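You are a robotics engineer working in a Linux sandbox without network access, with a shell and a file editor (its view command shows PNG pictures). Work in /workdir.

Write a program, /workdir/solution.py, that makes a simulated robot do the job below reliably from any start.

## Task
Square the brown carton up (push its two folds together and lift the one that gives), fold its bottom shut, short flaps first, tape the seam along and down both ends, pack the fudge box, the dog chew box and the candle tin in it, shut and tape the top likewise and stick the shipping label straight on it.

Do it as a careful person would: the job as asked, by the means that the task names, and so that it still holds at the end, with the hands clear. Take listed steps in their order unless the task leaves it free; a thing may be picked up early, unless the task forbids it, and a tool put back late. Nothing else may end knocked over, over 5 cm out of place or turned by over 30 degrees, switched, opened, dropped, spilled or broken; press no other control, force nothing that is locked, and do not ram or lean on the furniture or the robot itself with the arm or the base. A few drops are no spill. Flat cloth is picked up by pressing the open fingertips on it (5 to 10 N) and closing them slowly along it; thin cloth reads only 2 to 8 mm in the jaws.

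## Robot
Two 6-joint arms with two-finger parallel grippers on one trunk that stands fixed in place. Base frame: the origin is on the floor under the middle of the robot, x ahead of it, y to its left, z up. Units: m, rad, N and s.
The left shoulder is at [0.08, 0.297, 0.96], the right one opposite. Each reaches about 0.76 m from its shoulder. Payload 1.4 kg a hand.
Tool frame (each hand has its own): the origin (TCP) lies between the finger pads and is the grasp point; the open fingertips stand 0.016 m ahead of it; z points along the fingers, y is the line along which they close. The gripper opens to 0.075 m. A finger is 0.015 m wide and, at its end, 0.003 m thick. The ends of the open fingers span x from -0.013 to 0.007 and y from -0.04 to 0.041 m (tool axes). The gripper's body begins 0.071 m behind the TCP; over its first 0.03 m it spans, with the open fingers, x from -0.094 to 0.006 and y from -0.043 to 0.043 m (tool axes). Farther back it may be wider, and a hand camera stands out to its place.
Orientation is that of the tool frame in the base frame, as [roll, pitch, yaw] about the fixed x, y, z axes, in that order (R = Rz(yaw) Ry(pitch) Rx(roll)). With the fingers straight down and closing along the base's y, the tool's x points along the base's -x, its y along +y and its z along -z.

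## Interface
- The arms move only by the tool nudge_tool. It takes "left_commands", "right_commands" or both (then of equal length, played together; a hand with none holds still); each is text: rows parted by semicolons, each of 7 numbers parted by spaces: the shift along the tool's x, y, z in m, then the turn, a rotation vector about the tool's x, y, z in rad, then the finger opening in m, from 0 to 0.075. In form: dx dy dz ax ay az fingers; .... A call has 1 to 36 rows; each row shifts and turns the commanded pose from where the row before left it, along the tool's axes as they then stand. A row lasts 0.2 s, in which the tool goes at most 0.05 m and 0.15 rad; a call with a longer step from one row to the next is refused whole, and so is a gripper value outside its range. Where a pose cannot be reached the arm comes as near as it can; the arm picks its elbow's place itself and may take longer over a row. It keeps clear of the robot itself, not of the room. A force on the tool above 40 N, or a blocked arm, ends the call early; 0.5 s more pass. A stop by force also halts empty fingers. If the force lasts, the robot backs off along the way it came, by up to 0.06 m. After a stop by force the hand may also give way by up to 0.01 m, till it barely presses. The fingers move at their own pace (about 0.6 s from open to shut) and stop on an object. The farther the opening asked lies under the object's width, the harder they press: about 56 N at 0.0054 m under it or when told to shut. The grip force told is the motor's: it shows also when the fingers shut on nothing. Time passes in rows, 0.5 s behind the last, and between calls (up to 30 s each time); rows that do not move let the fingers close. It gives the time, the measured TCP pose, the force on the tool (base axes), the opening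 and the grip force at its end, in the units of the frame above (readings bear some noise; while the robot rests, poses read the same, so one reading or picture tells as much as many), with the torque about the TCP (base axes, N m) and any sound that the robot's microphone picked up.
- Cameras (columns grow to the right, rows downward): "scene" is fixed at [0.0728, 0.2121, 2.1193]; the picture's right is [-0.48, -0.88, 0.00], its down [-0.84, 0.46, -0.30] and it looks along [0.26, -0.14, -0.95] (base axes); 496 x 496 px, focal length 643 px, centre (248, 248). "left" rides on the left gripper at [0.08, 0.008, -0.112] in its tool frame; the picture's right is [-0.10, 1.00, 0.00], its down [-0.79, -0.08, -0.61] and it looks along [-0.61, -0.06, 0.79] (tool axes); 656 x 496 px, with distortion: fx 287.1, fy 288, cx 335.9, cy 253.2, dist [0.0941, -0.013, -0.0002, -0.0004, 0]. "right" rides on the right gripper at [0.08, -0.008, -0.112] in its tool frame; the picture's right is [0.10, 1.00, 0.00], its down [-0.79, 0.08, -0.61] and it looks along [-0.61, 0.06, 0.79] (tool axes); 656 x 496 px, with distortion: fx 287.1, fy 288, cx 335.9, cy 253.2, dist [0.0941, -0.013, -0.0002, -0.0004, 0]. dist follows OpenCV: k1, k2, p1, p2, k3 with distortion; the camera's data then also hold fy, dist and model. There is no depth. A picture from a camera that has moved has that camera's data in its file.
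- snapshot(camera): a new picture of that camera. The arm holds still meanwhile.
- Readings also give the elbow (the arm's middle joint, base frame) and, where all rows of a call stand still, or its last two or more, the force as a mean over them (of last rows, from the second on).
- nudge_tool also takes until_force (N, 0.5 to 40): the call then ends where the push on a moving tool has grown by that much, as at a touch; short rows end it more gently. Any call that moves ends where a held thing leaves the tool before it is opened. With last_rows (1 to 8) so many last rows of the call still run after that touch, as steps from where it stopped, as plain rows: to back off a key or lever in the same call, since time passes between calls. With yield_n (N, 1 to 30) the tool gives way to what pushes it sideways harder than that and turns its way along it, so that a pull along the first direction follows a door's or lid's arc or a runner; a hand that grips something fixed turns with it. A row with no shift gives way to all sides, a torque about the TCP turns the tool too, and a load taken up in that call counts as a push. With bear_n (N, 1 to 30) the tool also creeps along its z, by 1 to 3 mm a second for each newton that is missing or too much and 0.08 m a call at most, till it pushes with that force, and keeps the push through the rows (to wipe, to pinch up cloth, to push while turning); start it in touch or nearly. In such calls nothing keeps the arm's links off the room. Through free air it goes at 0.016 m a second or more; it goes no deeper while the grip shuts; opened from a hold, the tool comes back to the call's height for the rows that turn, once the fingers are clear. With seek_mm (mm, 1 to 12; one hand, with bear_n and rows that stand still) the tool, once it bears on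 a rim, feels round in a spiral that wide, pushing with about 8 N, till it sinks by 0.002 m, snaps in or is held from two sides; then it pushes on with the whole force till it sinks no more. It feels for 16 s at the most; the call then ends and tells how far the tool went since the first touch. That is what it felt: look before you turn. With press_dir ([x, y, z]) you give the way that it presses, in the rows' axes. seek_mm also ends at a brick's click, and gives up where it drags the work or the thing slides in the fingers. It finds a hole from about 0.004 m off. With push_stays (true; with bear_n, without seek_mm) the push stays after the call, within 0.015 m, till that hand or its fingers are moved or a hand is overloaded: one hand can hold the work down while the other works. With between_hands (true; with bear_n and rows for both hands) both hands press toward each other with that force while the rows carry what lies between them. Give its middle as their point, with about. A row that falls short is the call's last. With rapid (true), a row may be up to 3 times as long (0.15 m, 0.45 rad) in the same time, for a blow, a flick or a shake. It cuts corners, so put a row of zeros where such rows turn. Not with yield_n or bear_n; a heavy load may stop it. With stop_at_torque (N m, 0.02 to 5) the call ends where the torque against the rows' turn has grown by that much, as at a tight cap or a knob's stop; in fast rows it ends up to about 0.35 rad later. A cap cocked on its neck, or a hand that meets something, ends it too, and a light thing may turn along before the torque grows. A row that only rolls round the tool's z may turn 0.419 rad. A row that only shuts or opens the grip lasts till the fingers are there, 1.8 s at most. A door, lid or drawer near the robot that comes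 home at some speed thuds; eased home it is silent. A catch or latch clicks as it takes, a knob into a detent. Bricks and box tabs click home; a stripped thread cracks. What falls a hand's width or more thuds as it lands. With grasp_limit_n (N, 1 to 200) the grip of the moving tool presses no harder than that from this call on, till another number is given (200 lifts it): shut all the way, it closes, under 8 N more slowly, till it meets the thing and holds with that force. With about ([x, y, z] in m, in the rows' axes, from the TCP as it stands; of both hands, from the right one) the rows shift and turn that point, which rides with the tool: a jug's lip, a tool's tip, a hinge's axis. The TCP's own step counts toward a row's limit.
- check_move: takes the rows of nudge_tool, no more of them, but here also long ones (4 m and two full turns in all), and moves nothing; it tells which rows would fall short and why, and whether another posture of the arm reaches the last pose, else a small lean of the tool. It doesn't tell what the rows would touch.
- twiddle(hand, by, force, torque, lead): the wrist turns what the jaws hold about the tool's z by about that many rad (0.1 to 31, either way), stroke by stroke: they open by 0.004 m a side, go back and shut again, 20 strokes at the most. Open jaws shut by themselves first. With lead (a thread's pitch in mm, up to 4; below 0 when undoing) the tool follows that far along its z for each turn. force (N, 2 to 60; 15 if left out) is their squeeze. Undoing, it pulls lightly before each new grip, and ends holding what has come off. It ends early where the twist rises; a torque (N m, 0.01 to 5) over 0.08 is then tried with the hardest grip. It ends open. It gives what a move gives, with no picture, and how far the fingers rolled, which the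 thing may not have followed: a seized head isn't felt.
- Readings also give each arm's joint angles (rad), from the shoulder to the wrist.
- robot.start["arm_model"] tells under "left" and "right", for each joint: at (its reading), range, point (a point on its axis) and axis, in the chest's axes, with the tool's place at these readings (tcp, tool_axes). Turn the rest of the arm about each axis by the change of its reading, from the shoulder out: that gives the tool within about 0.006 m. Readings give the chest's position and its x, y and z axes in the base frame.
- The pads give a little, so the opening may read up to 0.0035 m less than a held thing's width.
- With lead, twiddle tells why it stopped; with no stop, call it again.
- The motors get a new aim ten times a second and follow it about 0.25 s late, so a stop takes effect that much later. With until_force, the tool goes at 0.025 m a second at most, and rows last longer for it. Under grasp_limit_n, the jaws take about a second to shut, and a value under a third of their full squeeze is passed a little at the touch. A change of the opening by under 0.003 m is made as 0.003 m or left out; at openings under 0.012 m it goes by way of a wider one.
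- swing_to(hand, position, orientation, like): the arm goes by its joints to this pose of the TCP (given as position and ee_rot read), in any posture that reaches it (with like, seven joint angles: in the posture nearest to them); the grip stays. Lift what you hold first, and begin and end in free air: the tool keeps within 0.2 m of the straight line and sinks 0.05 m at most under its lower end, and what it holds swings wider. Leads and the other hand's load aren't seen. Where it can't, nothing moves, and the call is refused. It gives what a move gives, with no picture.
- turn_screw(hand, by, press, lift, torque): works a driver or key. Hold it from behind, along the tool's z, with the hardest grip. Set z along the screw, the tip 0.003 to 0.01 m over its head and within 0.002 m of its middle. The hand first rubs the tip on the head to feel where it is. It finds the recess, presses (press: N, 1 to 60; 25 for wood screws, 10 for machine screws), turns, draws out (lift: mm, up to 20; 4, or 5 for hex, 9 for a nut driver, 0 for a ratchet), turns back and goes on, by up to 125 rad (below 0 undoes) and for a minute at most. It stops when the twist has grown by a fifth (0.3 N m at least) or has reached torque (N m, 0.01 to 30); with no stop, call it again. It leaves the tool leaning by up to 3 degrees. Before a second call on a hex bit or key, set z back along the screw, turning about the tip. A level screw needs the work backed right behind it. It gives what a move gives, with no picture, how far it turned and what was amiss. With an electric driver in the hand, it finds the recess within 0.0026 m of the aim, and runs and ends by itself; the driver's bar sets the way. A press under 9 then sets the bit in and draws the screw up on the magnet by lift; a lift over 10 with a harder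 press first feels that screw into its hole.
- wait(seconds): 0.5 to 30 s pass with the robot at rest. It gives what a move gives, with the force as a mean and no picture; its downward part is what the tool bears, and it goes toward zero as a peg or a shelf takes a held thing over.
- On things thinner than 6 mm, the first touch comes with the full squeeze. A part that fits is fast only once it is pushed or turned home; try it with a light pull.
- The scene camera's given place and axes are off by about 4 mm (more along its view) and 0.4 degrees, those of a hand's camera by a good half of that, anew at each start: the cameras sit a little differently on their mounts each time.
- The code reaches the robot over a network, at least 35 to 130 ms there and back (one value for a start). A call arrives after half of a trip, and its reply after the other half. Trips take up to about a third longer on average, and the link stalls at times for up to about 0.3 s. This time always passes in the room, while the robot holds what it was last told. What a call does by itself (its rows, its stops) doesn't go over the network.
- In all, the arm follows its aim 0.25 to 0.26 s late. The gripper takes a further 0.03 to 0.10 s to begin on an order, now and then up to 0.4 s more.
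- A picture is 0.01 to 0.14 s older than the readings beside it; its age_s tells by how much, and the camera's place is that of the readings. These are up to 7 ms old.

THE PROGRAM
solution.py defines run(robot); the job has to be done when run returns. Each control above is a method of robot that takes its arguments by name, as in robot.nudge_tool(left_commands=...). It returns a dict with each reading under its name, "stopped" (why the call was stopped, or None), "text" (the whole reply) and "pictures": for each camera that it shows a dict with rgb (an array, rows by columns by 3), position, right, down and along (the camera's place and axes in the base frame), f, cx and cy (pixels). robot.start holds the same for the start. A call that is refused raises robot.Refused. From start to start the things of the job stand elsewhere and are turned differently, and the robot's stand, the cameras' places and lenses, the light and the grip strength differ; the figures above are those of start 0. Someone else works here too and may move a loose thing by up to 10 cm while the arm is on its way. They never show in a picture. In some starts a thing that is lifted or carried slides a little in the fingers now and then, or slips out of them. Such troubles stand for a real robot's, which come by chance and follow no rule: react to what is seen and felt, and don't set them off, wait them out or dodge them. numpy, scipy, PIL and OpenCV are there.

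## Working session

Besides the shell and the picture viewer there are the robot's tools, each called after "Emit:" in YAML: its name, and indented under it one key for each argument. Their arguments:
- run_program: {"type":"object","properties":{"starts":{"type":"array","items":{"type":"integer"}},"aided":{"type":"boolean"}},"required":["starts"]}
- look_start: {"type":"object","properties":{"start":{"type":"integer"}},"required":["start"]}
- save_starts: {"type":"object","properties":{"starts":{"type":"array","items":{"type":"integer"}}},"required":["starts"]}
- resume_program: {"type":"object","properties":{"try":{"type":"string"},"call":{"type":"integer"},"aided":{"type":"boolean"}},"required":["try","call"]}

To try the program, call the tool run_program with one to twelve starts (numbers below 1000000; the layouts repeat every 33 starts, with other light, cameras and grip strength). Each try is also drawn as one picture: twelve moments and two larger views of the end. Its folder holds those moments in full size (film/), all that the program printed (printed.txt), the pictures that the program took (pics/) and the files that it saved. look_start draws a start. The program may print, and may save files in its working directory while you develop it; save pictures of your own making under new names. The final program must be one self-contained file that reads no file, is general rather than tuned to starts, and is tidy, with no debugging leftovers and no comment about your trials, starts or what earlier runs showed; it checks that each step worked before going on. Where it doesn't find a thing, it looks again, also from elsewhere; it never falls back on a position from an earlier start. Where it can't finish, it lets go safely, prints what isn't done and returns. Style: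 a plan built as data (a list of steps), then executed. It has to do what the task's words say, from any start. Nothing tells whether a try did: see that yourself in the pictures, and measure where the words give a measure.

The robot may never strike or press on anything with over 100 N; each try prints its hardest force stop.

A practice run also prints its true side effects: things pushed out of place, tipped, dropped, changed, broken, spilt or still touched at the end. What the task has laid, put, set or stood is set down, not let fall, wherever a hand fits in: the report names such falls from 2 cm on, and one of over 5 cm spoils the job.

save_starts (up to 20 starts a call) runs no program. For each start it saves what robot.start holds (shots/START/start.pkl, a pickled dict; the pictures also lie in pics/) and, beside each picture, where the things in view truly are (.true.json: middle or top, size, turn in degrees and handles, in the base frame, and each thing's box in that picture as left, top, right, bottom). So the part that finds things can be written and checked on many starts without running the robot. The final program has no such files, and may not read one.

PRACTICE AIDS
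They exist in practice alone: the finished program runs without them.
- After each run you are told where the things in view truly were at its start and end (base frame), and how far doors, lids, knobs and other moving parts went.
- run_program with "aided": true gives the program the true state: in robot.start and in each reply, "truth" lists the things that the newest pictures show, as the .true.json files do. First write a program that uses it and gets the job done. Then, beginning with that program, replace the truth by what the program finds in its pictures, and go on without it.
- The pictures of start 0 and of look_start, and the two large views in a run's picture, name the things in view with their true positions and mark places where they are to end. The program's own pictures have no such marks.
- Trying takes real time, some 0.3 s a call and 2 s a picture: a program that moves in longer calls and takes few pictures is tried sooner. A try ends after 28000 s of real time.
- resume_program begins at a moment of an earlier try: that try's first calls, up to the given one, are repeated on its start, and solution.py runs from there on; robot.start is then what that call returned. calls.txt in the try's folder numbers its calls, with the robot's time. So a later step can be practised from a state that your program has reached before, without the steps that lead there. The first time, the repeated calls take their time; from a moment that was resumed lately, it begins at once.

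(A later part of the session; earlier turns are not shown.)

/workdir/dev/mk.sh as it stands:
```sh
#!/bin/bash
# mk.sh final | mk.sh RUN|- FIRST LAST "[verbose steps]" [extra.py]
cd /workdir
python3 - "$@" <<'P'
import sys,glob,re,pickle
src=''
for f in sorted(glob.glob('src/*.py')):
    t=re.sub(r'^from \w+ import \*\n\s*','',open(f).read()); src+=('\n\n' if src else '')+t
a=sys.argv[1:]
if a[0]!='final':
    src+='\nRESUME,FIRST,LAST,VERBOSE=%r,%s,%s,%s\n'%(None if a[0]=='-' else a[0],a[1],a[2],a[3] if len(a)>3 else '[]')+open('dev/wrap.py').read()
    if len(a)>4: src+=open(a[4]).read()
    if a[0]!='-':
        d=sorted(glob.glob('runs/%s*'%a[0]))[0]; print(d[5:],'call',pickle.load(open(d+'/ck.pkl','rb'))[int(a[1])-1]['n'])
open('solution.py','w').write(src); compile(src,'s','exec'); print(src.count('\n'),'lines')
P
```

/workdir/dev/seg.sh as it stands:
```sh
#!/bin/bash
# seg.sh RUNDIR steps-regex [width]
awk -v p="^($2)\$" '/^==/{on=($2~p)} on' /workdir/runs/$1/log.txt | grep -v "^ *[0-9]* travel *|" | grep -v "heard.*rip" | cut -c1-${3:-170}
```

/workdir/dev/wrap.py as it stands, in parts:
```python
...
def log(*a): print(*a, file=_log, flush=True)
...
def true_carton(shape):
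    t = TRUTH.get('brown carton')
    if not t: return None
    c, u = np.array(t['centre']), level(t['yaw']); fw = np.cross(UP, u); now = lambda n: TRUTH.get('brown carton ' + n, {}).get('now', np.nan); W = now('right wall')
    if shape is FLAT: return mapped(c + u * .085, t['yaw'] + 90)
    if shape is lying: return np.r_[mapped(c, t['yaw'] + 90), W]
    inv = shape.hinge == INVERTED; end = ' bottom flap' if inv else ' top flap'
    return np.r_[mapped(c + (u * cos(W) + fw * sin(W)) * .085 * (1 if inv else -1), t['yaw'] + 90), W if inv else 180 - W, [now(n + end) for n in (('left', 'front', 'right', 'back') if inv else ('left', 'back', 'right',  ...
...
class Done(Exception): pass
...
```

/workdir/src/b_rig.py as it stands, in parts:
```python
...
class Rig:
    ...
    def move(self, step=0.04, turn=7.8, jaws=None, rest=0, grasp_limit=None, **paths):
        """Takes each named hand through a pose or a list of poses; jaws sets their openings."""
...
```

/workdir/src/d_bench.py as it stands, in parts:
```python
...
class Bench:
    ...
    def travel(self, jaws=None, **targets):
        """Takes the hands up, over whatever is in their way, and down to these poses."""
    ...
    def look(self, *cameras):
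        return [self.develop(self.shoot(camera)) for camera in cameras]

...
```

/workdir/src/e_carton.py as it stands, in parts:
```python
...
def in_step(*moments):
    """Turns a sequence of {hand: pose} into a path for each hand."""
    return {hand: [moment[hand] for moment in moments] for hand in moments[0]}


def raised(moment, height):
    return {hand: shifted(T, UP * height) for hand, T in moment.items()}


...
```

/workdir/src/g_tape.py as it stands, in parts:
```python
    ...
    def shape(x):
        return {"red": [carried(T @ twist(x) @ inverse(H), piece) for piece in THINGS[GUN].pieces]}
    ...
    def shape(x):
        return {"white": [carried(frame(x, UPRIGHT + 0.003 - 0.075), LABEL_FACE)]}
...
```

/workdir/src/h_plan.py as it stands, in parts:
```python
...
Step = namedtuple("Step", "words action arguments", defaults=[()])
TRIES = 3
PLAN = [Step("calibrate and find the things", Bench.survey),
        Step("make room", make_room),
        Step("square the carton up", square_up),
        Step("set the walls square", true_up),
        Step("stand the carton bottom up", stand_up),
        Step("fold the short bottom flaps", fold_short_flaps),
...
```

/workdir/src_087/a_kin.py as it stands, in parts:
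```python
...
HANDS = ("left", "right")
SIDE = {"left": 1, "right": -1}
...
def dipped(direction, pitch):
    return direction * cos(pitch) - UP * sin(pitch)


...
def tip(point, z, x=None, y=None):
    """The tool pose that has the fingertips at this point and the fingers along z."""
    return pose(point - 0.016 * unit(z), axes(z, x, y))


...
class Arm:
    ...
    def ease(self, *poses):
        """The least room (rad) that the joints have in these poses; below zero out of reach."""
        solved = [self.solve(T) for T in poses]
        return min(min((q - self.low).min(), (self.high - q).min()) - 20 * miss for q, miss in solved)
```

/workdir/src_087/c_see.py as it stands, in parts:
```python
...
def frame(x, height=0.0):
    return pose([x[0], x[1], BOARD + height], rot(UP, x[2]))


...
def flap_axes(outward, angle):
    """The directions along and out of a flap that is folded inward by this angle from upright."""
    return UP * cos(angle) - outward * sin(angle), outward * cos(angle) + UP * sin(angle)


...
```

```bash
cd /workdir; for s in 10 40 5 9 14; do echo "# $s" $(dev/seg.sh 093_start$s "2|3|4|5" 150 | grep -E "overbe|stand_|fold_s" | grep -o "W=[0-9]*"); done; cat > /tmp/x.py <<'E'
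def exp(bench):
    rig, C = bench.rig, frame(bench.carton, bench.shape.hinge - 0.0035)
    def hands(angle, lead, away=0.0):
        poses = {}
        for hand in HANDS:
            outward = Y * SIDE[hand]
            along, out = flap_axes(outward, angle)
            pad = outward * (0.122 + away) + 0.066 * along - lead * out - 0.015 * X
            poses[hand] = C @ tip(pad + 0.0225 * dipped(-outward, 52 - 90), dipped(-outward, 52), x=-X)
        return poses
    log([rig.arm[h].ease(hands(a, -0.03)[h]) for h in HANDS for a in (0, 105)])
    bench.travel({h: 0.045 for h in HANDS}, **raised(hands(0, -0.035), 0.05))
    rig.move(rest=1, **hands(0, -0.018))
    for angles in ((0, 10), (20, 30, 45), (60, 75), (90, 105)):
        rig.move(step=0.012, rest=1, **in_step(*[hands(angle, min(0.022, angle / 1000)) for angle in angles]))
        if abs(true_carton(bench.shape)[3] - 90) > 20: break
    bench.look('left', 'right')
    rig.move(step=0.02, **in_step(hands(100, 0), hands(80, 0), raised(hands(40, 0, 0.05), 0.04)))
PLAN[5] = Step('x', exp); TRIES = 1
def let_go(b): raise Done()
E
dev/mk.sh 093_start6 5 5 "[5]" /tmp/x.py
```

```text
# 10 W=129 W=80 W=79 W=96 W=135 W=93 W=91 W=90 W=91 W=90
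# 40 W=129 W=80 W=79 W=96 W=135 W=93 W=92 W=91 W=89 W=91 W=90
# 5 W=132 W=88 W=86 W=90 W=89
# 9 W=81 W=86 W=85 W=88
# 14 W=130 W=84 W=82 W=87 W=86 W=88
093_start6 call 84
1813 lines
```

```bash
cd /workdir; wc -l src/*.py; cat /tmp/x.py
```

```text
  218 src/a_kin.py
  126 src/b_rig.py
  325 src/c_see.py
  182 src/d_bench.py
  298 src/e_carton.py
  260 src/f_goods.py
  176 src/g_tape.py
   76 src/h_plan.py
 1661 total
def exp(bench):
    rig, C = bench.rig, frame(bench.carton, bench.shape.hinge - 0.0035)
    def hands(angle, lead, away=0.0):
        poses = {}
        for hand in HANDS:
            outward = Y * SIDE[hand]
            along, out = flap_axes(outward, angle)
            pad = outward * (0.122 + away) + 0.066 * along - lead * out - 0.015 * X
            poses[hand] = C @ tip(pad + 0.0225 * dipped(-outward, 52 - 90), dipped(-outward, 52), x=-X)
        return poses
    log([rig.arm[h].ease(hands(a, -0.03)[h]) for h in HANDS for a in (0, 105)])
    bench.travel({h: 0.045 for h in HANDS}, **raised(hands(0, -0.035), 0.05))
    rig.move(rest=1, **hands(0, -0.018))
    for angles in ((0, 10), (20, 30, 45), (60, 75), (90, 105)):
        rig.move(step=0.012, rest=1, **in_step(*[hands(angle, min(0.022, angle / 1000)) for angle in angles]))
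        if abs(true_carton(bench.shape)[3] - 90) > 20: break
    bench.look('left', 'right')
    rig.move(step=0.02, **in_step(hands(100, 0), hands(80, 0), raised(hands(40, 0, 0.05), 0.04)))
PLAN[5] = Step('x', exp); TRIES = 1
def let_go(b): raise Done()
```

```bash
cd /workdir; cat src/a_kin.py src/b_rig.py
```

```text
"""Sets up a flat carton, packs three goods in it, tapes it shut and labels it.

The cameras and arms are first calibrated on the flat carton. After that every step looks at
its work, does it and checks the result. Lengths are in metres, angles in degrees (joints: rad).
"""
import copy
import itertools
from collections import namedtuple

import cv2
import numpy as np
from scipy.optimize import least_squares, nnls
from scipy.spatial.transform import Rotation

HANDS = ("left", "right")
SIDE = {"left": 1, "right": -1}
X, Y, UP = np.eye(3)
BOARD = 0.748


class Trouble(Exception):
    """A step did not go as it should."""


# ---------------------------------------------------------------- geometry

def cos(angle):
    return np.cos(np.radians(angle))


def sin(angle):
    return np.sin(np.radians(angle))


def wrap(angle, period=360):
    return (angle + period / 2) % period - period / 2


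def unit(v):
    return np.asarray(v, float) / np.linalg.norm(v)


def level(heading):
    return np.array([cos(heading), sin(heading), 0.0])


def heading_of(v):
    return np.degrees(np.arctan2(v[1], v[0]))


def dipped(direction, pitch):
    return direction * cos(pitch) - UP * sin(pitch)


def rot(axis, angle):
    x, y, z = unit(axis)
    K = np.array([[0, -z, y], [z, 0, -x], [-y, x, 0]])
    return np.eye(3) + sin(angle) * K + (1 - cos(angle)) * K @ K


def rotvec(R):
    return cv2.Rodrigues(np.ascontiguousarray(R))[0].ravel() if np.trace(R) < 2.999 else \
        np.array([R[2, 1] - R[1, 2], R[0, 2] - R[2, 0], R[1, 0] - R[0, 1]]) / 2


def pose(p, R=np.eye(3)):
    T = np.eye(4)
    T[:3, :3], T[:3, 3] = R, p
    return T


def twist(d):
    return pose(d[:3], cv2.Rodrigues(np.array(d[3:], float))[0])


def untwist(T):
    return np.r_[T[:3, 3], rotvec(T[:3, :3])]


def inverse(T):
    return pose(-T[:3, 3] @ T[:3, :3], T[:3, :3].T)


def carried(T, points):
    return np.asarray(points) @ T[:3, :3].T + T[:3, 3]


def shifted(T, d):
    return pose(T[:3, 3] + d, T[:3, :3])


def between(A, B, share):
    d = untwist(inverse(A) @ B)
    return A @ twist(d * share)


def gap(A, B):
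    d = untwist(inverse(A) @ B)
    return np.linalg.norm(d[:3]), np.degrees(np.linalg.norm(d[3:]))


def axes(z, x=None, y=None):
    """A tool orientation from the fingers' direction and a hint for its x or its y axis."""
    z = unit(z)
    x = unit(np.cross(np.cross(z, x) if y is None else y, z))
    return np.column_stack([x, np.cross(z, x), z])


def tip(point, z, x=None, y=None):
    """The tool pose that has the fingertips at this point and the fingers along z."""
    return pose(point - 0.016 * unit(z), axes(z, x, y))


def aim(eye, target, side=-UP):
    """The tool pose whose camera at eye sees the target above the fingers."""
    R = axes(target - eye, x=side) @ rot(Y, 14)
    return pose(eye - R @ [0.08, 0, -0.112], R)


def box(xs, ys, zs):
    return np.array(list(itertools.product(xs, ys, zs)), float)


def drum(x, y, radius, zs):
    return np.array([[x + radius * cos(a), y + radius * sin(a), z] for a in range(0, 360, 18) for z in zs])


def apart(A, B, enough=0.05):
    """The distance between two convex pieces, or `enough` if it is more."""
    if np.maximum(A.min(0) - B.max(0), B.min(0) - A.max(0)).max() > enough:
        return enough
    sums = np.repeat(np.eye(2), [len(A), len(B)], axis=1)
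    return min(nnls(np.vstack([np.vstack([A - A[0], A[0] - B]).T, 30 * sums]), [0, 0, 0, 30, 30], maxiter=999)[1], enough)


def room(pieces, others):
    return min((apart(A, B) for A in pieces for B in others), default=0.05)


# ---------------------------------------------------------------- arms

JOINTS = [0, 1, 3, 4, 5, 6]
STIFFNESS = np.array([80, 80, 80, 20, 10, 10.0])
SEEDS = [np.array([0, 0.7, 1.6, 0.4, 1.57, roll]) for roll in (0, -1.4, 1.4)]


class Arm:
    """The kinematics of one arm."""

    def __init__(self, start, hand):
        model, chest = start["arm_model"][hand], np.array(start["chest position"])
        self.zero = np.array(model["at"])[JOINTS]
        self.low, self.high = np.array(model["range"])[JOINTS].T
        self.points = np.array(model["point"])[JOINTS] + chest
        self.axes = np.array([unit(model["axis"][j]) for j in JOINTS])
        self.tool = pose(model["tcp"] + chest, Rotation.from_matrix(np.transpose(model["tool_axes"])).as_matrix())

    def corrected(self, offsets, base):
        """The same arm with its joints' readings off by offsets and its base displaced."""
        arm = copy.copy(self)
        B = pose(self.points[0]) @ twist(base) @ pose(-self.points[0])
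        arm.zero, arm.tool = self.zero - offsets, B @ self.tool
        arm.points, arm.axes = carried(B, self.points), self.axes @ B[:3, :3].T
        return arm

    def chain(self, q):
        """The tool's pose, and a point on each joint's axis and its direction."""
        R, t, points, directions = np.eye(3), np.zeros(3), [], []
        for p, axis, angle in zip(self.points, self.axes, q - self.zero):
            points.append(R @ p + t)
            directions.append(R @ axis)
            R = R @ cv2.Rodrigues(axis * angle)[0]
            t = points[-1] - R @ p
        return pose(t, R) @ self.tool, np.array(points), np.array(directions)

    def fk(self, q):
        return self.chain(q)[0]

    def jacobian(self, q):
        T, points, directions = self.chain(q)
        return T, np.vstack([np.cross(directions, T[:3, 3] - points).T, directions.T])

    def ik(self, T, q, margin=0.0, lever=0.25):
        """Joint angles for a pose and their miss; lever weighs a radian against a metre."""
        low, high = self.low + margin, self.high - margin
        q, weight = np.clip(q, low, high), np.repeat([1, lever], 3)
        for _ in range(50):
            F, J = self.jacobian(q)
            error = np.r_[T[:3, 3] - F[:3, 3], rotvec(T[:3, :3] @ F[:3, :3].T)] * weight
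            if np.linalg.norm(error) < 5e-5:
                break
            J = J * weight[:, None]
            for _ in range(2):
                dq = np.linalg.solve(J.T @ J + 2e-5 * np.eye(6), J.T @ error)
                J[:, ((q <= low) & (dq < 0)) | ((q >= high) & (dq > 0))] = 0
            if np.abs(dq).max() < 1e-4:
                break
            q = np.clip(q + dq * min(1, 0.4 / np.abs(dq).max()), low, high)
        return q, np.linalg.norm(error)

    def solve(self, T):
        """The best joint angles for a pose, wherever the arm is now, and their miss."""
        found = []
        for seed in SEEDS:
            found.append(self.ik(T, seed))
            if found[-1][1] < 3e-4:
                break
        return min(found, key=lambda f: f[1])

    def nearest(self, T, q):
        """Joint angles for the pose if it is in reach, else for its place with the tool leaning."""
        q, miss = self.ik(T, q, margin=0.02)
        return q if miss < 3e-4 else self.ik(T, q, margin=0.02, lever=0.02)[0]

    def ease(self, *poses):
        """The least room (rad) that the joints have in these poses; below zero out of reach."""
        solved = [self.solve(T) for T in poses]
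        return min(min((q - self.low).min(), (self.high - q).min()) - 20 * miss for q, miss in solved)
from a_kin import *

OPEN = 0.075


class Rig:
    """Moves the hands along paths of true poses, in spite of the errors in the robot's readings."""

    def __init__(self, robot):
        self.robot, self.reply = robot, robot.start
        self.model = {h: Arm(robot.start, h) for h in HANDS}
        self.arm = dict(self.model)
        self.opening = {h: OPEN for h in HANDS}
        self.goal, self.sent = {}, {}
        self.restart(*HANDS)

    def restart(self, *hands):
        """Lets the next moves begin where the hands are, not where they were told to be."""
        for h in hands:
            self.sent[h], self.goal[h] = self.reading(h), self.joints(h)

    def anchor(self, *hands):
        """Names the hands' poses outright, since rows only add to whatever pose the robot was holding."""
        for h in hands:
            turn = Rotation.from_matrix(self.sent[h][:3, :3]).as_euler("xyz")
            self.reply = self.robot.swing_to(hand=h, position=self.sent[h][:3, 3].tolist(), orientation=turn.tolist(),
                                             like=list(self.reply[h + "_joint angles"]))

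    def reading(self, hand):
        turn = Rotation.from_euler("xyz", self.reply[hand + "_ee_rot"])
        return pose(self.reply[hand + "_position"], turn.as_matrix())

    def joints(self, hand):
        return self.model[hand].ik(self.reading(hand), np.array(self.reply[hand + "_joint angles"])[JOINTS])[0]

    def at(self, hand):
        """Where the hand is."""
        return self.arm[hand].fk(self.joints(hand))

    def aimed(self, hand):
        """Where the hand was last told to be."""
        return self.arm[hand].fk(self.goal[hand])

    def fingertips(self, hand):
        return carried(self.at(hand), 0.016 * UP)

    def lag(self, hand):
        """How far the fingertips are held back from where they were told to be."""
        return np.linalg.norm(self.fingertips(hand) - carried(self.aimed(hand), 0.016 * UP))

    def width(self, hand):
        return self.reply[hand + "_width"]

    def braced(self, hand, T, *loads):
        """The pose to aim for so that the soft arm rests at T under these (point, force) loads."""
        arm = self.arm[hand]
        q = arm.nearest(T, arm.solve(T)[0])
        T, J = arm.jacobian(q)
        wrench = sum(np.r_[force, np.cross(point - T[:3, 3], force)] for point, force in loads)
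        return arm.fk(q - J.T @ wrench / STIFFNESS)

    def pushing(self, hand, T, force):
        """The pose to aim for so that the fingertips push at T with this force."""
        return self.braced(hand, T, (carried(T, 0.016 * UP), -force))

    def trace(self, paths, step, turn):
        """Joint angles, row by row, that take the hands through their paths in step."""
        rows = {h: [self.goal[h]] for h in paths}
        last = {h: self.aimed(h) for h in paths}
        for poses in zip(*paths.values()):
            gaps = [gap(last[h], T) for h, T in zip(paths, poses)]
            count = int(max(max(d / step, a / turn) for d, a in gaps)) + 1
            for h, T, (_, angle) in zip(paths, poses, gaps):
                arm, first = self.arm[h], rows[h][-1]
                final = arm.solve(T)[0] if angle > 40 else None
                for share in np.arange(1, count + 1) / count:
                    P, seed = between(last[h], T, share), rows[h][-1]
                    if final is not None:
                        seed = first + share * (final - first)
                        P[:3, :3] = (T if share == 1 else arm.fk(seed))[:3, :3]
                    rows[h].append(arm.nearest(P, seed))
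                last[h] = T
        fine = {h: [] for h in paths}
        for k in range(1, len(rows[h])):
            gaps = [gap(self.model[h].fk(rows[h][k - 1]), self.model[h].fk(rows[h][k])) for h in paths]
            swing = max(np.abs(rows[h][k] - rows[h][k - 1]).max() for h in paths)
            count = int(max(swing / 0.3, *[max(d / 0.047, a / 8.1) for d, a in gaps])) + 1
            for h in paths:
                fine[h] += list(np.linspace(rows[h][k - 1], rows[h][k], count + 1)[1:])
        return fine

    def move(self, step=0.04, turn=7.8, jaws=None, rest=0, grasp_limit=None, **paths):
        """Takes each named hand through a pose or a list of poses; jaws sets their openings."""
        self.opening.update(jaws or {})
        rows = self.trace({h: p if isinstance(p, list) else [p] for h, p in paths.items()}, step, turn)
        rows = {h: np.array(r + r[-1:] * rest) for h, r in rows.items()}
        total = len(next(iter(rows.values())))
        for part in np.array_split(np.arange(total), (total + 35) // 36):
            call = {"grasp_limit_n": grasp_limit} if grasp_limit else {}
            for h in rows:
                poses = [self.sent[h]] + [self.model[h].fk(q) for q in rows[h][part]]
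                steps = [(*untwist(inverse(A) @ B), self.opening[h]) for A, B in zip(poses, poses[1:])]
                call[h + "_commands"] = ";".join(" ".join("%.6f" % v for v in row) for row in steps)
            self.reply = self.robot.nudge_tool(**call)
            for h in rows:
                self.sent[h], self.goal[h] = self.model[h].fk(rows[h][part[-1]]), rows[h][part[-1]]
            why = self.reply["stopped"] or next((v for k, v in self.reply.items() if "out of reach" in k), None)
            if why:
                self.restart(*rows)
                raise Trouble("a move was cut short: %s" % why)

    def grip(self, grasp_limit=None, **jaws):
        self.move(jaws=jaws, grasp_limit=grasp_limit, **{h: self.aimed(h) for h in jaws})

    def settle(self, hand, T):
        """Corrects the hand's sag at T; gives a function that corrects poses near it alike."""
        now, aimed = self.at(hand), self.aimed(hand)
        shift, turn = aimed[:3, 3] - now[:3, 3], aimed[:3, :3] @ now[:3, :3].T

        def corrected(P):
            return pose(P[:3, 3] + shift, turn @ P[:3, :3])
        self.move(rest=1, **{hand: corrected(T)})
        return corrected

    def wait(self, seconds):
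        self.reply = self.robot.wait(seconds=seconds)
```

```bash
cd /workdir; cat src/e_carton.py
```

```text
from d_bench import *

# ---------------------------------------------------------------- handling the carton

TAPING_HEADING = 55


def in_step(*moments):
    """Turns a sequence of {hand: pose} into a path for each hand."""
    return {hand: [moment[hand] for moment in moments] for hand in moments[0]}


def raised(moment, height):
    return {hand: shifted(T, UP * height) for hand, T in moment.items()}


def work_spot(board, purpose):
    """Where on this board both arms reach the carton well: x, y, heading."""
    if purpose == "squaring":
        return np.array([min(0.483, board[0] + 0.075), min(-0.11, board[1] - 0.02), 0])
    x, y, heading, overhang = {"folding": (0.43, -0.06, 0, 0.09), "taping": (0.43, -0.11, TAPING_HEADING, 0.09),
                               "turning": (0.44, -0.09, 10, 0.1), "packing": (0.41, -0.06, 6, 0.13)}[purpose]
    return np.array([np.clip(x, board[0] - overhang, board[0] + 0.015), y, heading])


def under_wall(flat):
    """The place of the flat carton's lower long wall."""
    return flat + 0.085 * level(flat[2] + 90)


def stop_finger(y, z, lean):
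    """The left fingertips as a stop for the left fold."""
    return tip([-0.005, y, z], [0.35, -sin(lean), -cos(lean)], x=-X)


def fold_finger(span, angle):
    """The right fingertips at the right fold, this far from the left fold and this steeply above it."""
    lean = 15 - 0.4 * angle
    return tip([0, 0.12 - span * cos(angle), span * sin(angle) - 0.002], [0.15, sin(lean), -cos(lean)], x=-X)


def corner_finger(walls):
    """The right fingertips at the upper right corner of the lying carton."""
    return tip([0, -0.125 - 0.17 * cos(walls), 0.17 * sin(walls) - 0.008], [0.2, 0, -1], x=-X)


def drag(bench, target):
    """Slides the flat carton to a place under the fingertips of both hands."""
    rig, start = bench.rig, bench.carton
    middle = (start[2] + target[2]) / 2

    def hands(share, force, height=0.0):
        x = start + share * (target - start)
        spots = {h: frame(x, 0.011 + height)[:3, 3] + SIDE[h] * 0.1 * level(90 + x[2] - middle) for h in HANDS}
        return {h: rig.pushing(h, tip(spots[h], dipped(level(-SIDE[h] * 50), 58), x=-UP), -UP * force) for h in HANDS}
    bench.travel({h: 0 for h in HANDS}, **hands(0, 0, 0.05))
    rig.move(step=0.012, rest=1, **in_step(hands(0, 0), hands(0, 7)))
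    rig.move(step=0.012, turn=4, rest=2, **in_step(*[hands(share, 7) for share in np.linspace(0, 1, 7)]))
    rig.move(step=0.02, **in_step(hands(1, 0), hands(1, 0, 0.08)))
    bench.carton = target


def square_up(bench):
    """Pushes the two folds together, lifts the right one and bends the walls over till they stay."""
    rig = bench.rig
    for _ in range(4):
        C, seen = frame(under_wall(bench.carton)), bench.carton
        down = {"left": C @ stop_finger(0.13, -0.002, 38), "right": C @ fold_finger(0.43, 0)}
        bench.travel({h: 0 for h in HANDS}, **raised(down, 0.09))
        bench.find_carton(here=True)
        if np.linalg.norm((bench.carton - seen) * [1, 1, 0.003]) < 0.01:
            break
    C, spot = frame(under_wall(bench.carton)), work_spot(bench.board, "squaring") + UP * bench.carton[2]
    down = {"left": C @ stop_finger(0.13, -0.002, 38), "right": C @ fold_finger(0.43, 0)}
    rig.move(step=0.02, jaws={h: 0 for h in HANDS}, **in_step(raised(down, 0.04), down))
    rig.move(step=0.008, left=C @ stop_finger(0.105, -0.002, 38), right=C @ fold_finger(0.39, 0))
    rig.move(step=0.015, right=[C @ fold_finger(0.39, angle) for angle in (4, 15, 25, 30)])
    for span in np.arange(0.36, 0.21, -0.02):
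        rig.move(step=0.015, right=C @ fold_finger(span, min(35, 56 - 75 * span)))
        if span < 0.29 and rig.lag("right") < 0.05:
            break
    else:
        raise Trouble("the folds do not give")
    rig.move(step=0.01, left=C @ stop_finger(0.117, 0.012, 38))
    rig.move(step=0.01, left=frame(spot) @ stop_finger(0.117, 0.012, 38), right=frame(spot) @ fold_finger(0.28, 35))
    bench.shape, bench.carton = lying, np.r_[spot, 88]
    overbend(bench, 10)


def overbend(bench, seconds):
    """Holds the walls bent past square for a while, lets them spring back and measures them."""
    rig, C = bench.rig, frame(bench.carton)
    rig.move(step=0.01, turn=3.5, left=C @ stop_finger(0.117, 0.009, 55), right=C @ corner_finger(95))
    rig.move(step=0.01, right=[C @ corner_finger(walls) for walls in (110, 120, 128)])
    rig.wait(seconds)
    back = [corner_finger(walls) for walls in (115, 100, 85, 75)] + [shifted(corner_finger(70), [0, -0.05, 0.03])]
    rig.move(step=0.015, right=[C @ T for T in back])
    rig.move(left=C @ stop_finger(0.167, 0.09, 55))
    bench.find_carton()


def true_up(bench):
    """Bends the walls over again as long as they rest short of square."""
    for _ in range(3):
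        if bench.carton[3] > 84:
            return
        C, walls = frame(bench.carton), bench.carton[3]
        bench.travel({h: 0 for h in HANDS}, left=C @ stop_finger(0.16, 0.07, 55),
                     right=C @ shifted(corner_finger(walls), [0, -0.04, 0]))
        bench.rig.move(step=0.015, left=C @ stop_finger(0.125, 0.009, 55))
        bench.carton[3] = 88
        overbend(bench, min(0.7 * (89 - walls), 14))
    raise Trouble("the walls spring back too far")


def stand_up(bench):
    """Takes the lying carton by its upper flap and stands it on its far end."""
    rig, C, walls = bench.rig, frame(bench.carton), bench.carton[3]
    flap = np.array([-0.108, -0.17 * cos(walls), 0.17 * sin(walls)])
    spot = work_spot(bench.board, "folding")

    def hand(point, pitch):
        return pose(point, rot(Y, pitch) @ axes(level(20), y=-UP))

    def hanging(tilt, height=0.0):
        return frame(spot) @ hand([-0.077, -0.02, height] + rot(Y, tilt) @ [-0.243, 0, 0.17], 76)
    bench.travel({"right": 0.06}, left=PARKED["left"], right=C @ hand(flap + [-0.075, -0.08, 0.06], 45))
    rig.move(step=0.025, rest=1, right=[C @ hand(flap + [-0.06, -0.02, 0.022], 35), C @ hand(flap + UP * 0.005, 25)])
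    rig.move(step=0.006, rest=1, jaws={"right": 0.025}, right=C @ hand(flap + [0.002, 0.003, 0.022], 25))
    rig.move(step=0.018, rest=1, jaws={"right": 0}, right=C @ hand(flap + [0.02, 0.02, 0.09], 25))
    bench.check_grip("right", 0.001, 0.007, "the flap")
    bench.resting = {"right": BOARD + 0.19}
    rig.move(step=0.02, turn=5, rest=2, right=[C @ hand(flap + [0.02, 0.04, 0.14], 45), hanging(65, 0.025)])
    rig.move(step=0.015, rest=2, right=[hanging(tilt) for tilt in range(65, 91, 5)])
    bench.shape, bench.carton, bench.resting = Standing(INVERTED), np.r_[spot, 88, 0, 0, 0, 0], None
    rig.grip(right=0.04)
    rig.move(right=[shifted(hanging(90), d) for d in ([-0.01, -0.02, 0.06], [-0.07, -0.2, 0.08])])
    bench.find_carton()
    if abs(bench.carton[3] - 90) > 9:
        raise Trouble("the carton does not stand square")


def fold_short_flaps(bench):
    """Folds both short flaps in at once, so that their pushes cancel."""
    rig, C = bench.rig, frame(bench.carton, bench.shape.hinge - 0.0035)

    def hands(angle, lead, away=0.0):
        poses = {}
        for hand in HANDS:
            outward = Y * SIDE[hand]
            along, out = flap_axes(outward, angle)
            poses[hand] = C @ tip(outward * (0.122 + away) + 0.066 * along - lead * out,
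                                  dipped(-outward, min(48, 18 + 0.7 * angle)), x=outward)
        return poses
    bench.travel({h: 0.06 for h in HANDS}, **raised(hands(0, -0.05), 0.06))
    rig.move(rest=1, **hands(0, -0.03))
    for angles in ((0, 10, 20, 30, 45), (60, 75, 90, 105)):
        rig.move(step=0.012, rest=1, **in_step(*[hands(angle, min(0.022, angle / 1000)) for angle in angles]))
    jammed = max(map(rig.lag, HANDS)) > 0.05
    rig.move(step=0.02, **in_step(hands(100, 0), hands(80, 0), raised(hands(40, 0, 0.05), 0.04)))
    if not jammed:
        bench.carton[[4, 6]] = 60
    bench.find_carton(steps=(0.01, 0.01, 4, 6, 0, 0, 0, 0))
    if jammed or abs(bench.carton[3] - 90) > 8:
        raise Trouble("the short flaps jam")


def fold_long_flaps(bench):
    """Holds the short flaps down, and creases the long ones over them by their side edges."""
    rig, C = bench.rig, frame(bench.carton, bench.shape.hinge)

    def pinch(hand, angle, lean, height, inset):
        side = SIDE[hand]
        along, _ = flap_axes(-side * X, angle)
        point = -side * 0.087 * X + side * (0.12 - inset) * Y + height * along
        return C @ tip(point, -side * Y * cos(lean) - along * sin(lean), x=-side * along)

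    def easiest(hand, leans):
        return max(leans, key=lambda lean: rig.arm[hand].ease(*[pinch(hand, a, lean, 0.06, 0.033) for a in (10, 45, 82)]))
    near_lean, far_lean = easiest("left", (-15, -5, 5, 15)), easiest("right", (20, 28, 36, 45))

    def low(angle, height, force=0.0, inset=0.036):
        return rig.pushing("left", pinch("left", angle, 36, height, inset), -UP * force)

    def near(angle, inset=0.033, rise=0.0):
        return shifted(pinch("left", angle, near_lean, 0.056, inset), UP * rise)

    def far(angle, inset=0.033, rise=0.0):
        return shifted(pinch("right", angle, far_lean, 0.06, inset), UP * rise)

    def holder(y, z, x=0.04):
        return C @ tip([x, -y, z], dipped(Y, 48), x=-Y)
    bench.travel({"left": 0.04, "right": 0}, left=shifted(low(0, 0.05, inset=-0.04), UP * 0.06), right=holder(0.09, 0.15))
    rig.move(rest=1, left=[low(0, 0.05, inset=-0.04), low(0, 0.04, inset=0.03)],
             right=[holder(0.07, 0.08), holder(0.065, 0.045)])
    rig.move(step=0.012, rest=1, jaws={"left": 0.015}, left=low(0, 0.002, 3.5), right=holder(0.06, -0.012))
    rig.grip(left=0)
    bench.check_grip("left", 0.001, 0.007, "the near flap")
    rig.move(turn=4.6, rest=1, left=[low(angle, 0.002, 3) for angle in (15, 30, 46)])
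    rig.move(rest=1, jaws={"right": 0.045},
             right=[holder(0.08, 0.05), holder(0.17, 0.09, 0.07), far(3, -0.04, 0.02), far(3)])
    rig.grip(right=0)
    bench.check_grip("right", 0.001, 0.007, "the far flap")
    rig.move(turn=5.2, right=[far(angle, rise=-0.008) for angle in (12, 22, 34, 48, 64, 84)],
             left=[low(angle, 0.002, 3) for angle in (46, 45, 39, 32, 28, 26)])
    rig.move(turn=5.7, jaws={"left": 0.02}, left=low(22, 0.005), right=far(62))
    rig.move(step=0.02, rest=1, jaws={"left": 0.04}, left=[low(20, 0.03, inset=0.02), near(18)], right=[far(54), far(50)])
    rig.grip(left=0)
    bench.check_grip("left", 0.001, 0.007, "the near flap")
    rig.move(turn=5.2, rest=1, left=[near(angle, rise=-0.006) for angle in (28, 46, 64, 84)])
    rig.move(turn=5.7, jaws={h: 0.012 for h in HANDS}, left=near(50), right=far(48))
    rig.move(jaws={h: 0.02 for h in HANDS}, left=[near(46, -0.03), near(30, -0.06, 0.08)],
             right=[far(46, -0.03), far(30, -0.06, 0.08)])
    bench.carton[4:] = 86, 38, 86, 38
    bench.find_carton(steps=(0.01, 0.01, 4, 0, 0, 0, 0, 0))


def press_long_flaps(bench):
    """Presses both long flaps flat, so that they stay low enough for one hand to hold them."""
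    rig, C = bench.rig, frame(bench.carton, bench.shape.hinge)

    def hands(angle, force=0.0, away=0.0):
        poses = {}
        for hand in HANDS:
            side = SIDE[hand]
            along, out = flap_axes(-side * X, angle)
            T = C @ tip(side * np.array([-0.087, 0.045, 0]) + 0.062 * along + (0.003 + away) * out,
                        dipped(-side * Y, 50), x=side * Y)
            poses[hand] = rig.pushing(hand, T, -C[:3, :3] @ out * force)
        return poses
    bench.travel({h: 0 for h in HANDS}, **raised(hands(35, away=0.025), 0.06))
    rig.move(**hands(35, away=0.02))
    rig.move(step=0.012, rest=2, **in_step(hands(40), hands(55, 2), hands(70, 5), hands(85, 9), hands(98, 12)))
    flat = max(rig.fingertips(hand)[2] for hand in HANDS) < C[2, 3] + 0.012
    rig.move(step=0.02, **in_step(hands(90), hands(70), hands(50, away=0.005), raised(hands(45, away=0.015), 0.04)))
    bench.carton[[5, 7]] = 50
    bench.find_carton(steps=(0.01, 0.01, 4, 0, 0, 0, 0, 0))
    if not flat:
        raise Trouble("the long flaps do not go flat")


def slide(bench, purpose):
    """Takes two opposite corners between the open fingers and slides the carton to its work spot."""
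    rig, target = bench.rig, work_spot(bench.board, purpose)
    height, squeeze = (0.125, 2.5) if bench.shape.hinge == INVERTED else (0.072, 6)
    for _ in range(3):
        start = bench.carton[:3].copy()
        if np.linalg.norm((start - target) * [1, 1, 0.003]) < 0.025:
            return

        def hands(share, clearance, force):
            x, poses = start + share * (target - start), {}
            C = frame(x, height)
            for hand in HANDS:
                corner = SIDE[hand] * np.array([HALF_WIDTH, HALF_LENGTH, 0])
                facing = level(max(-125, -102 - x[2]) if hand == "left" else min(55, 92 - x[2]))
                point = corner + unit(corner) * clearance - SIDE[hand] * 0.03 * np.abs(np.cross(UP, facing))
                T = C @ tip(point - 0.005 * facing, dipped(facing, 46), x=-UP)
                poses[hand] = rig.pushing(hand, T, -C[:3, :3] @ unit(corner) * force)
            return poses
        bench.travel({h: 0.06 for h in HANDS}, **raised(hands(0, 0.07, 0), 0.13))
        rig.move(**hands(0, 0.045, 0))
        rig.move(step=0.015, rest=1, **in_step(hands(0, 0, 0), hands(0, 0, squeeze)))
        rig.move(step=0.015, turn=4.6, rest=2, **in_step(*[hands(share, 0, squeeze) for share in (0.25, 0.5, 0.75, 1)]))
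        bench.carton[:3] = target
        rig.move(step=0.02, **in_step(hands(1, 0, 0), hands(1, 0.04, 0), raised(hands(1, 0.05, 0), 0.13)))
        bench.find_carton()
    raise Trouble("the carton does not go to its place")


def turn_over(bench):
    """Lifts the carton between both hands, rolls it over with the left wrist and sets it down."""
    rig, spot = bench.rig, work_spot(bench.board, "packing")
    start, aloft, end = np.r_[bench.carton[:3], 0.119], np.array([0.44, -0.08, 13, 0.252]), np.r_[spot, 0.07]
    up = np.array([0, 0, 0, 1])

    def hands(x, roll, pitch, force=10.0, clearance=0.0):
        C = frame(x, x[3])
        R = rot(X, pitch) @ rot(Y, roll) @ axes(-Y, x=-UP)
        upper = 0.024 * (pitch > 0) * UP
        spots = {"left": Y * (0.124 + clearance) + upper, "right": -Y * (0.126 + clearance)}
        poses = {"left": C @ tip(spots["left"] - rot(X, pitch) @ upper, R[:, 2], x=R[:, 0]),
                 "right": tip(carried(C, spots["right"]), dipped(level(88), 30 + 8 * (pitch >= 30)), x=-X)}
        return {h: rig.braced(h, T, (carried(C, spots[h]), force * (SIDE[h] * C[:3, 1] - 0.055 * UP)))
                for h, T in poses.items()}
    bench.travel({"left": 0.045, "right": 0}, **hands(start + 0.13 * up, -90, 30, 0, 0.06))
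    rig.move(**hands(start, -90, 15, 0, 0.03))
    rig.move(step=0.012, rest=1, **in_step(hands(start, -90, 15, 0), hands(start, -90, 15)))
    bench.resting = {h: BOARD + start[3] for h in HANDS}
    rig.move(step=0.01, rest=1, **hands(start + 0.03 * up, -90, 12))
    rig.move(step=0.015, turn=4.6, rest=1, **in_step(hands((start + aloft) / 2 + 0.02 * up, -90, 5), hands(aloft, -90, 0)))
    rig.move(turn=6.9, rest=1, **in_step(*[hands(aloft, roll, 0) for roll in range(-60, 91, 30)]))
    rig.move(step=0.02, turn=4.6, rest=1, **in_step(hands(aloft - [0, 0, 3, 0.06], 90, 15), hands(end + 0.03 * up, 90, 30)))
    rig.move(step=0.008, rest=1, **hands(end - 0.008 * up, 90, 30))
    bench.shape, bench.carton, bench.resting = Standing(UPRIGHT), np.r_[spot, 90, 0, 0, 0, 0], None
    rig.move(step=0.02, **in_step(hands(end, 90, 30, 0), hands(end + 0.01 * up, 90, 30, 0, 0.03),
                                  hands(end + 0.2 * up, 90, 30, 0, 0.07)))
    bench.find_carton()
```

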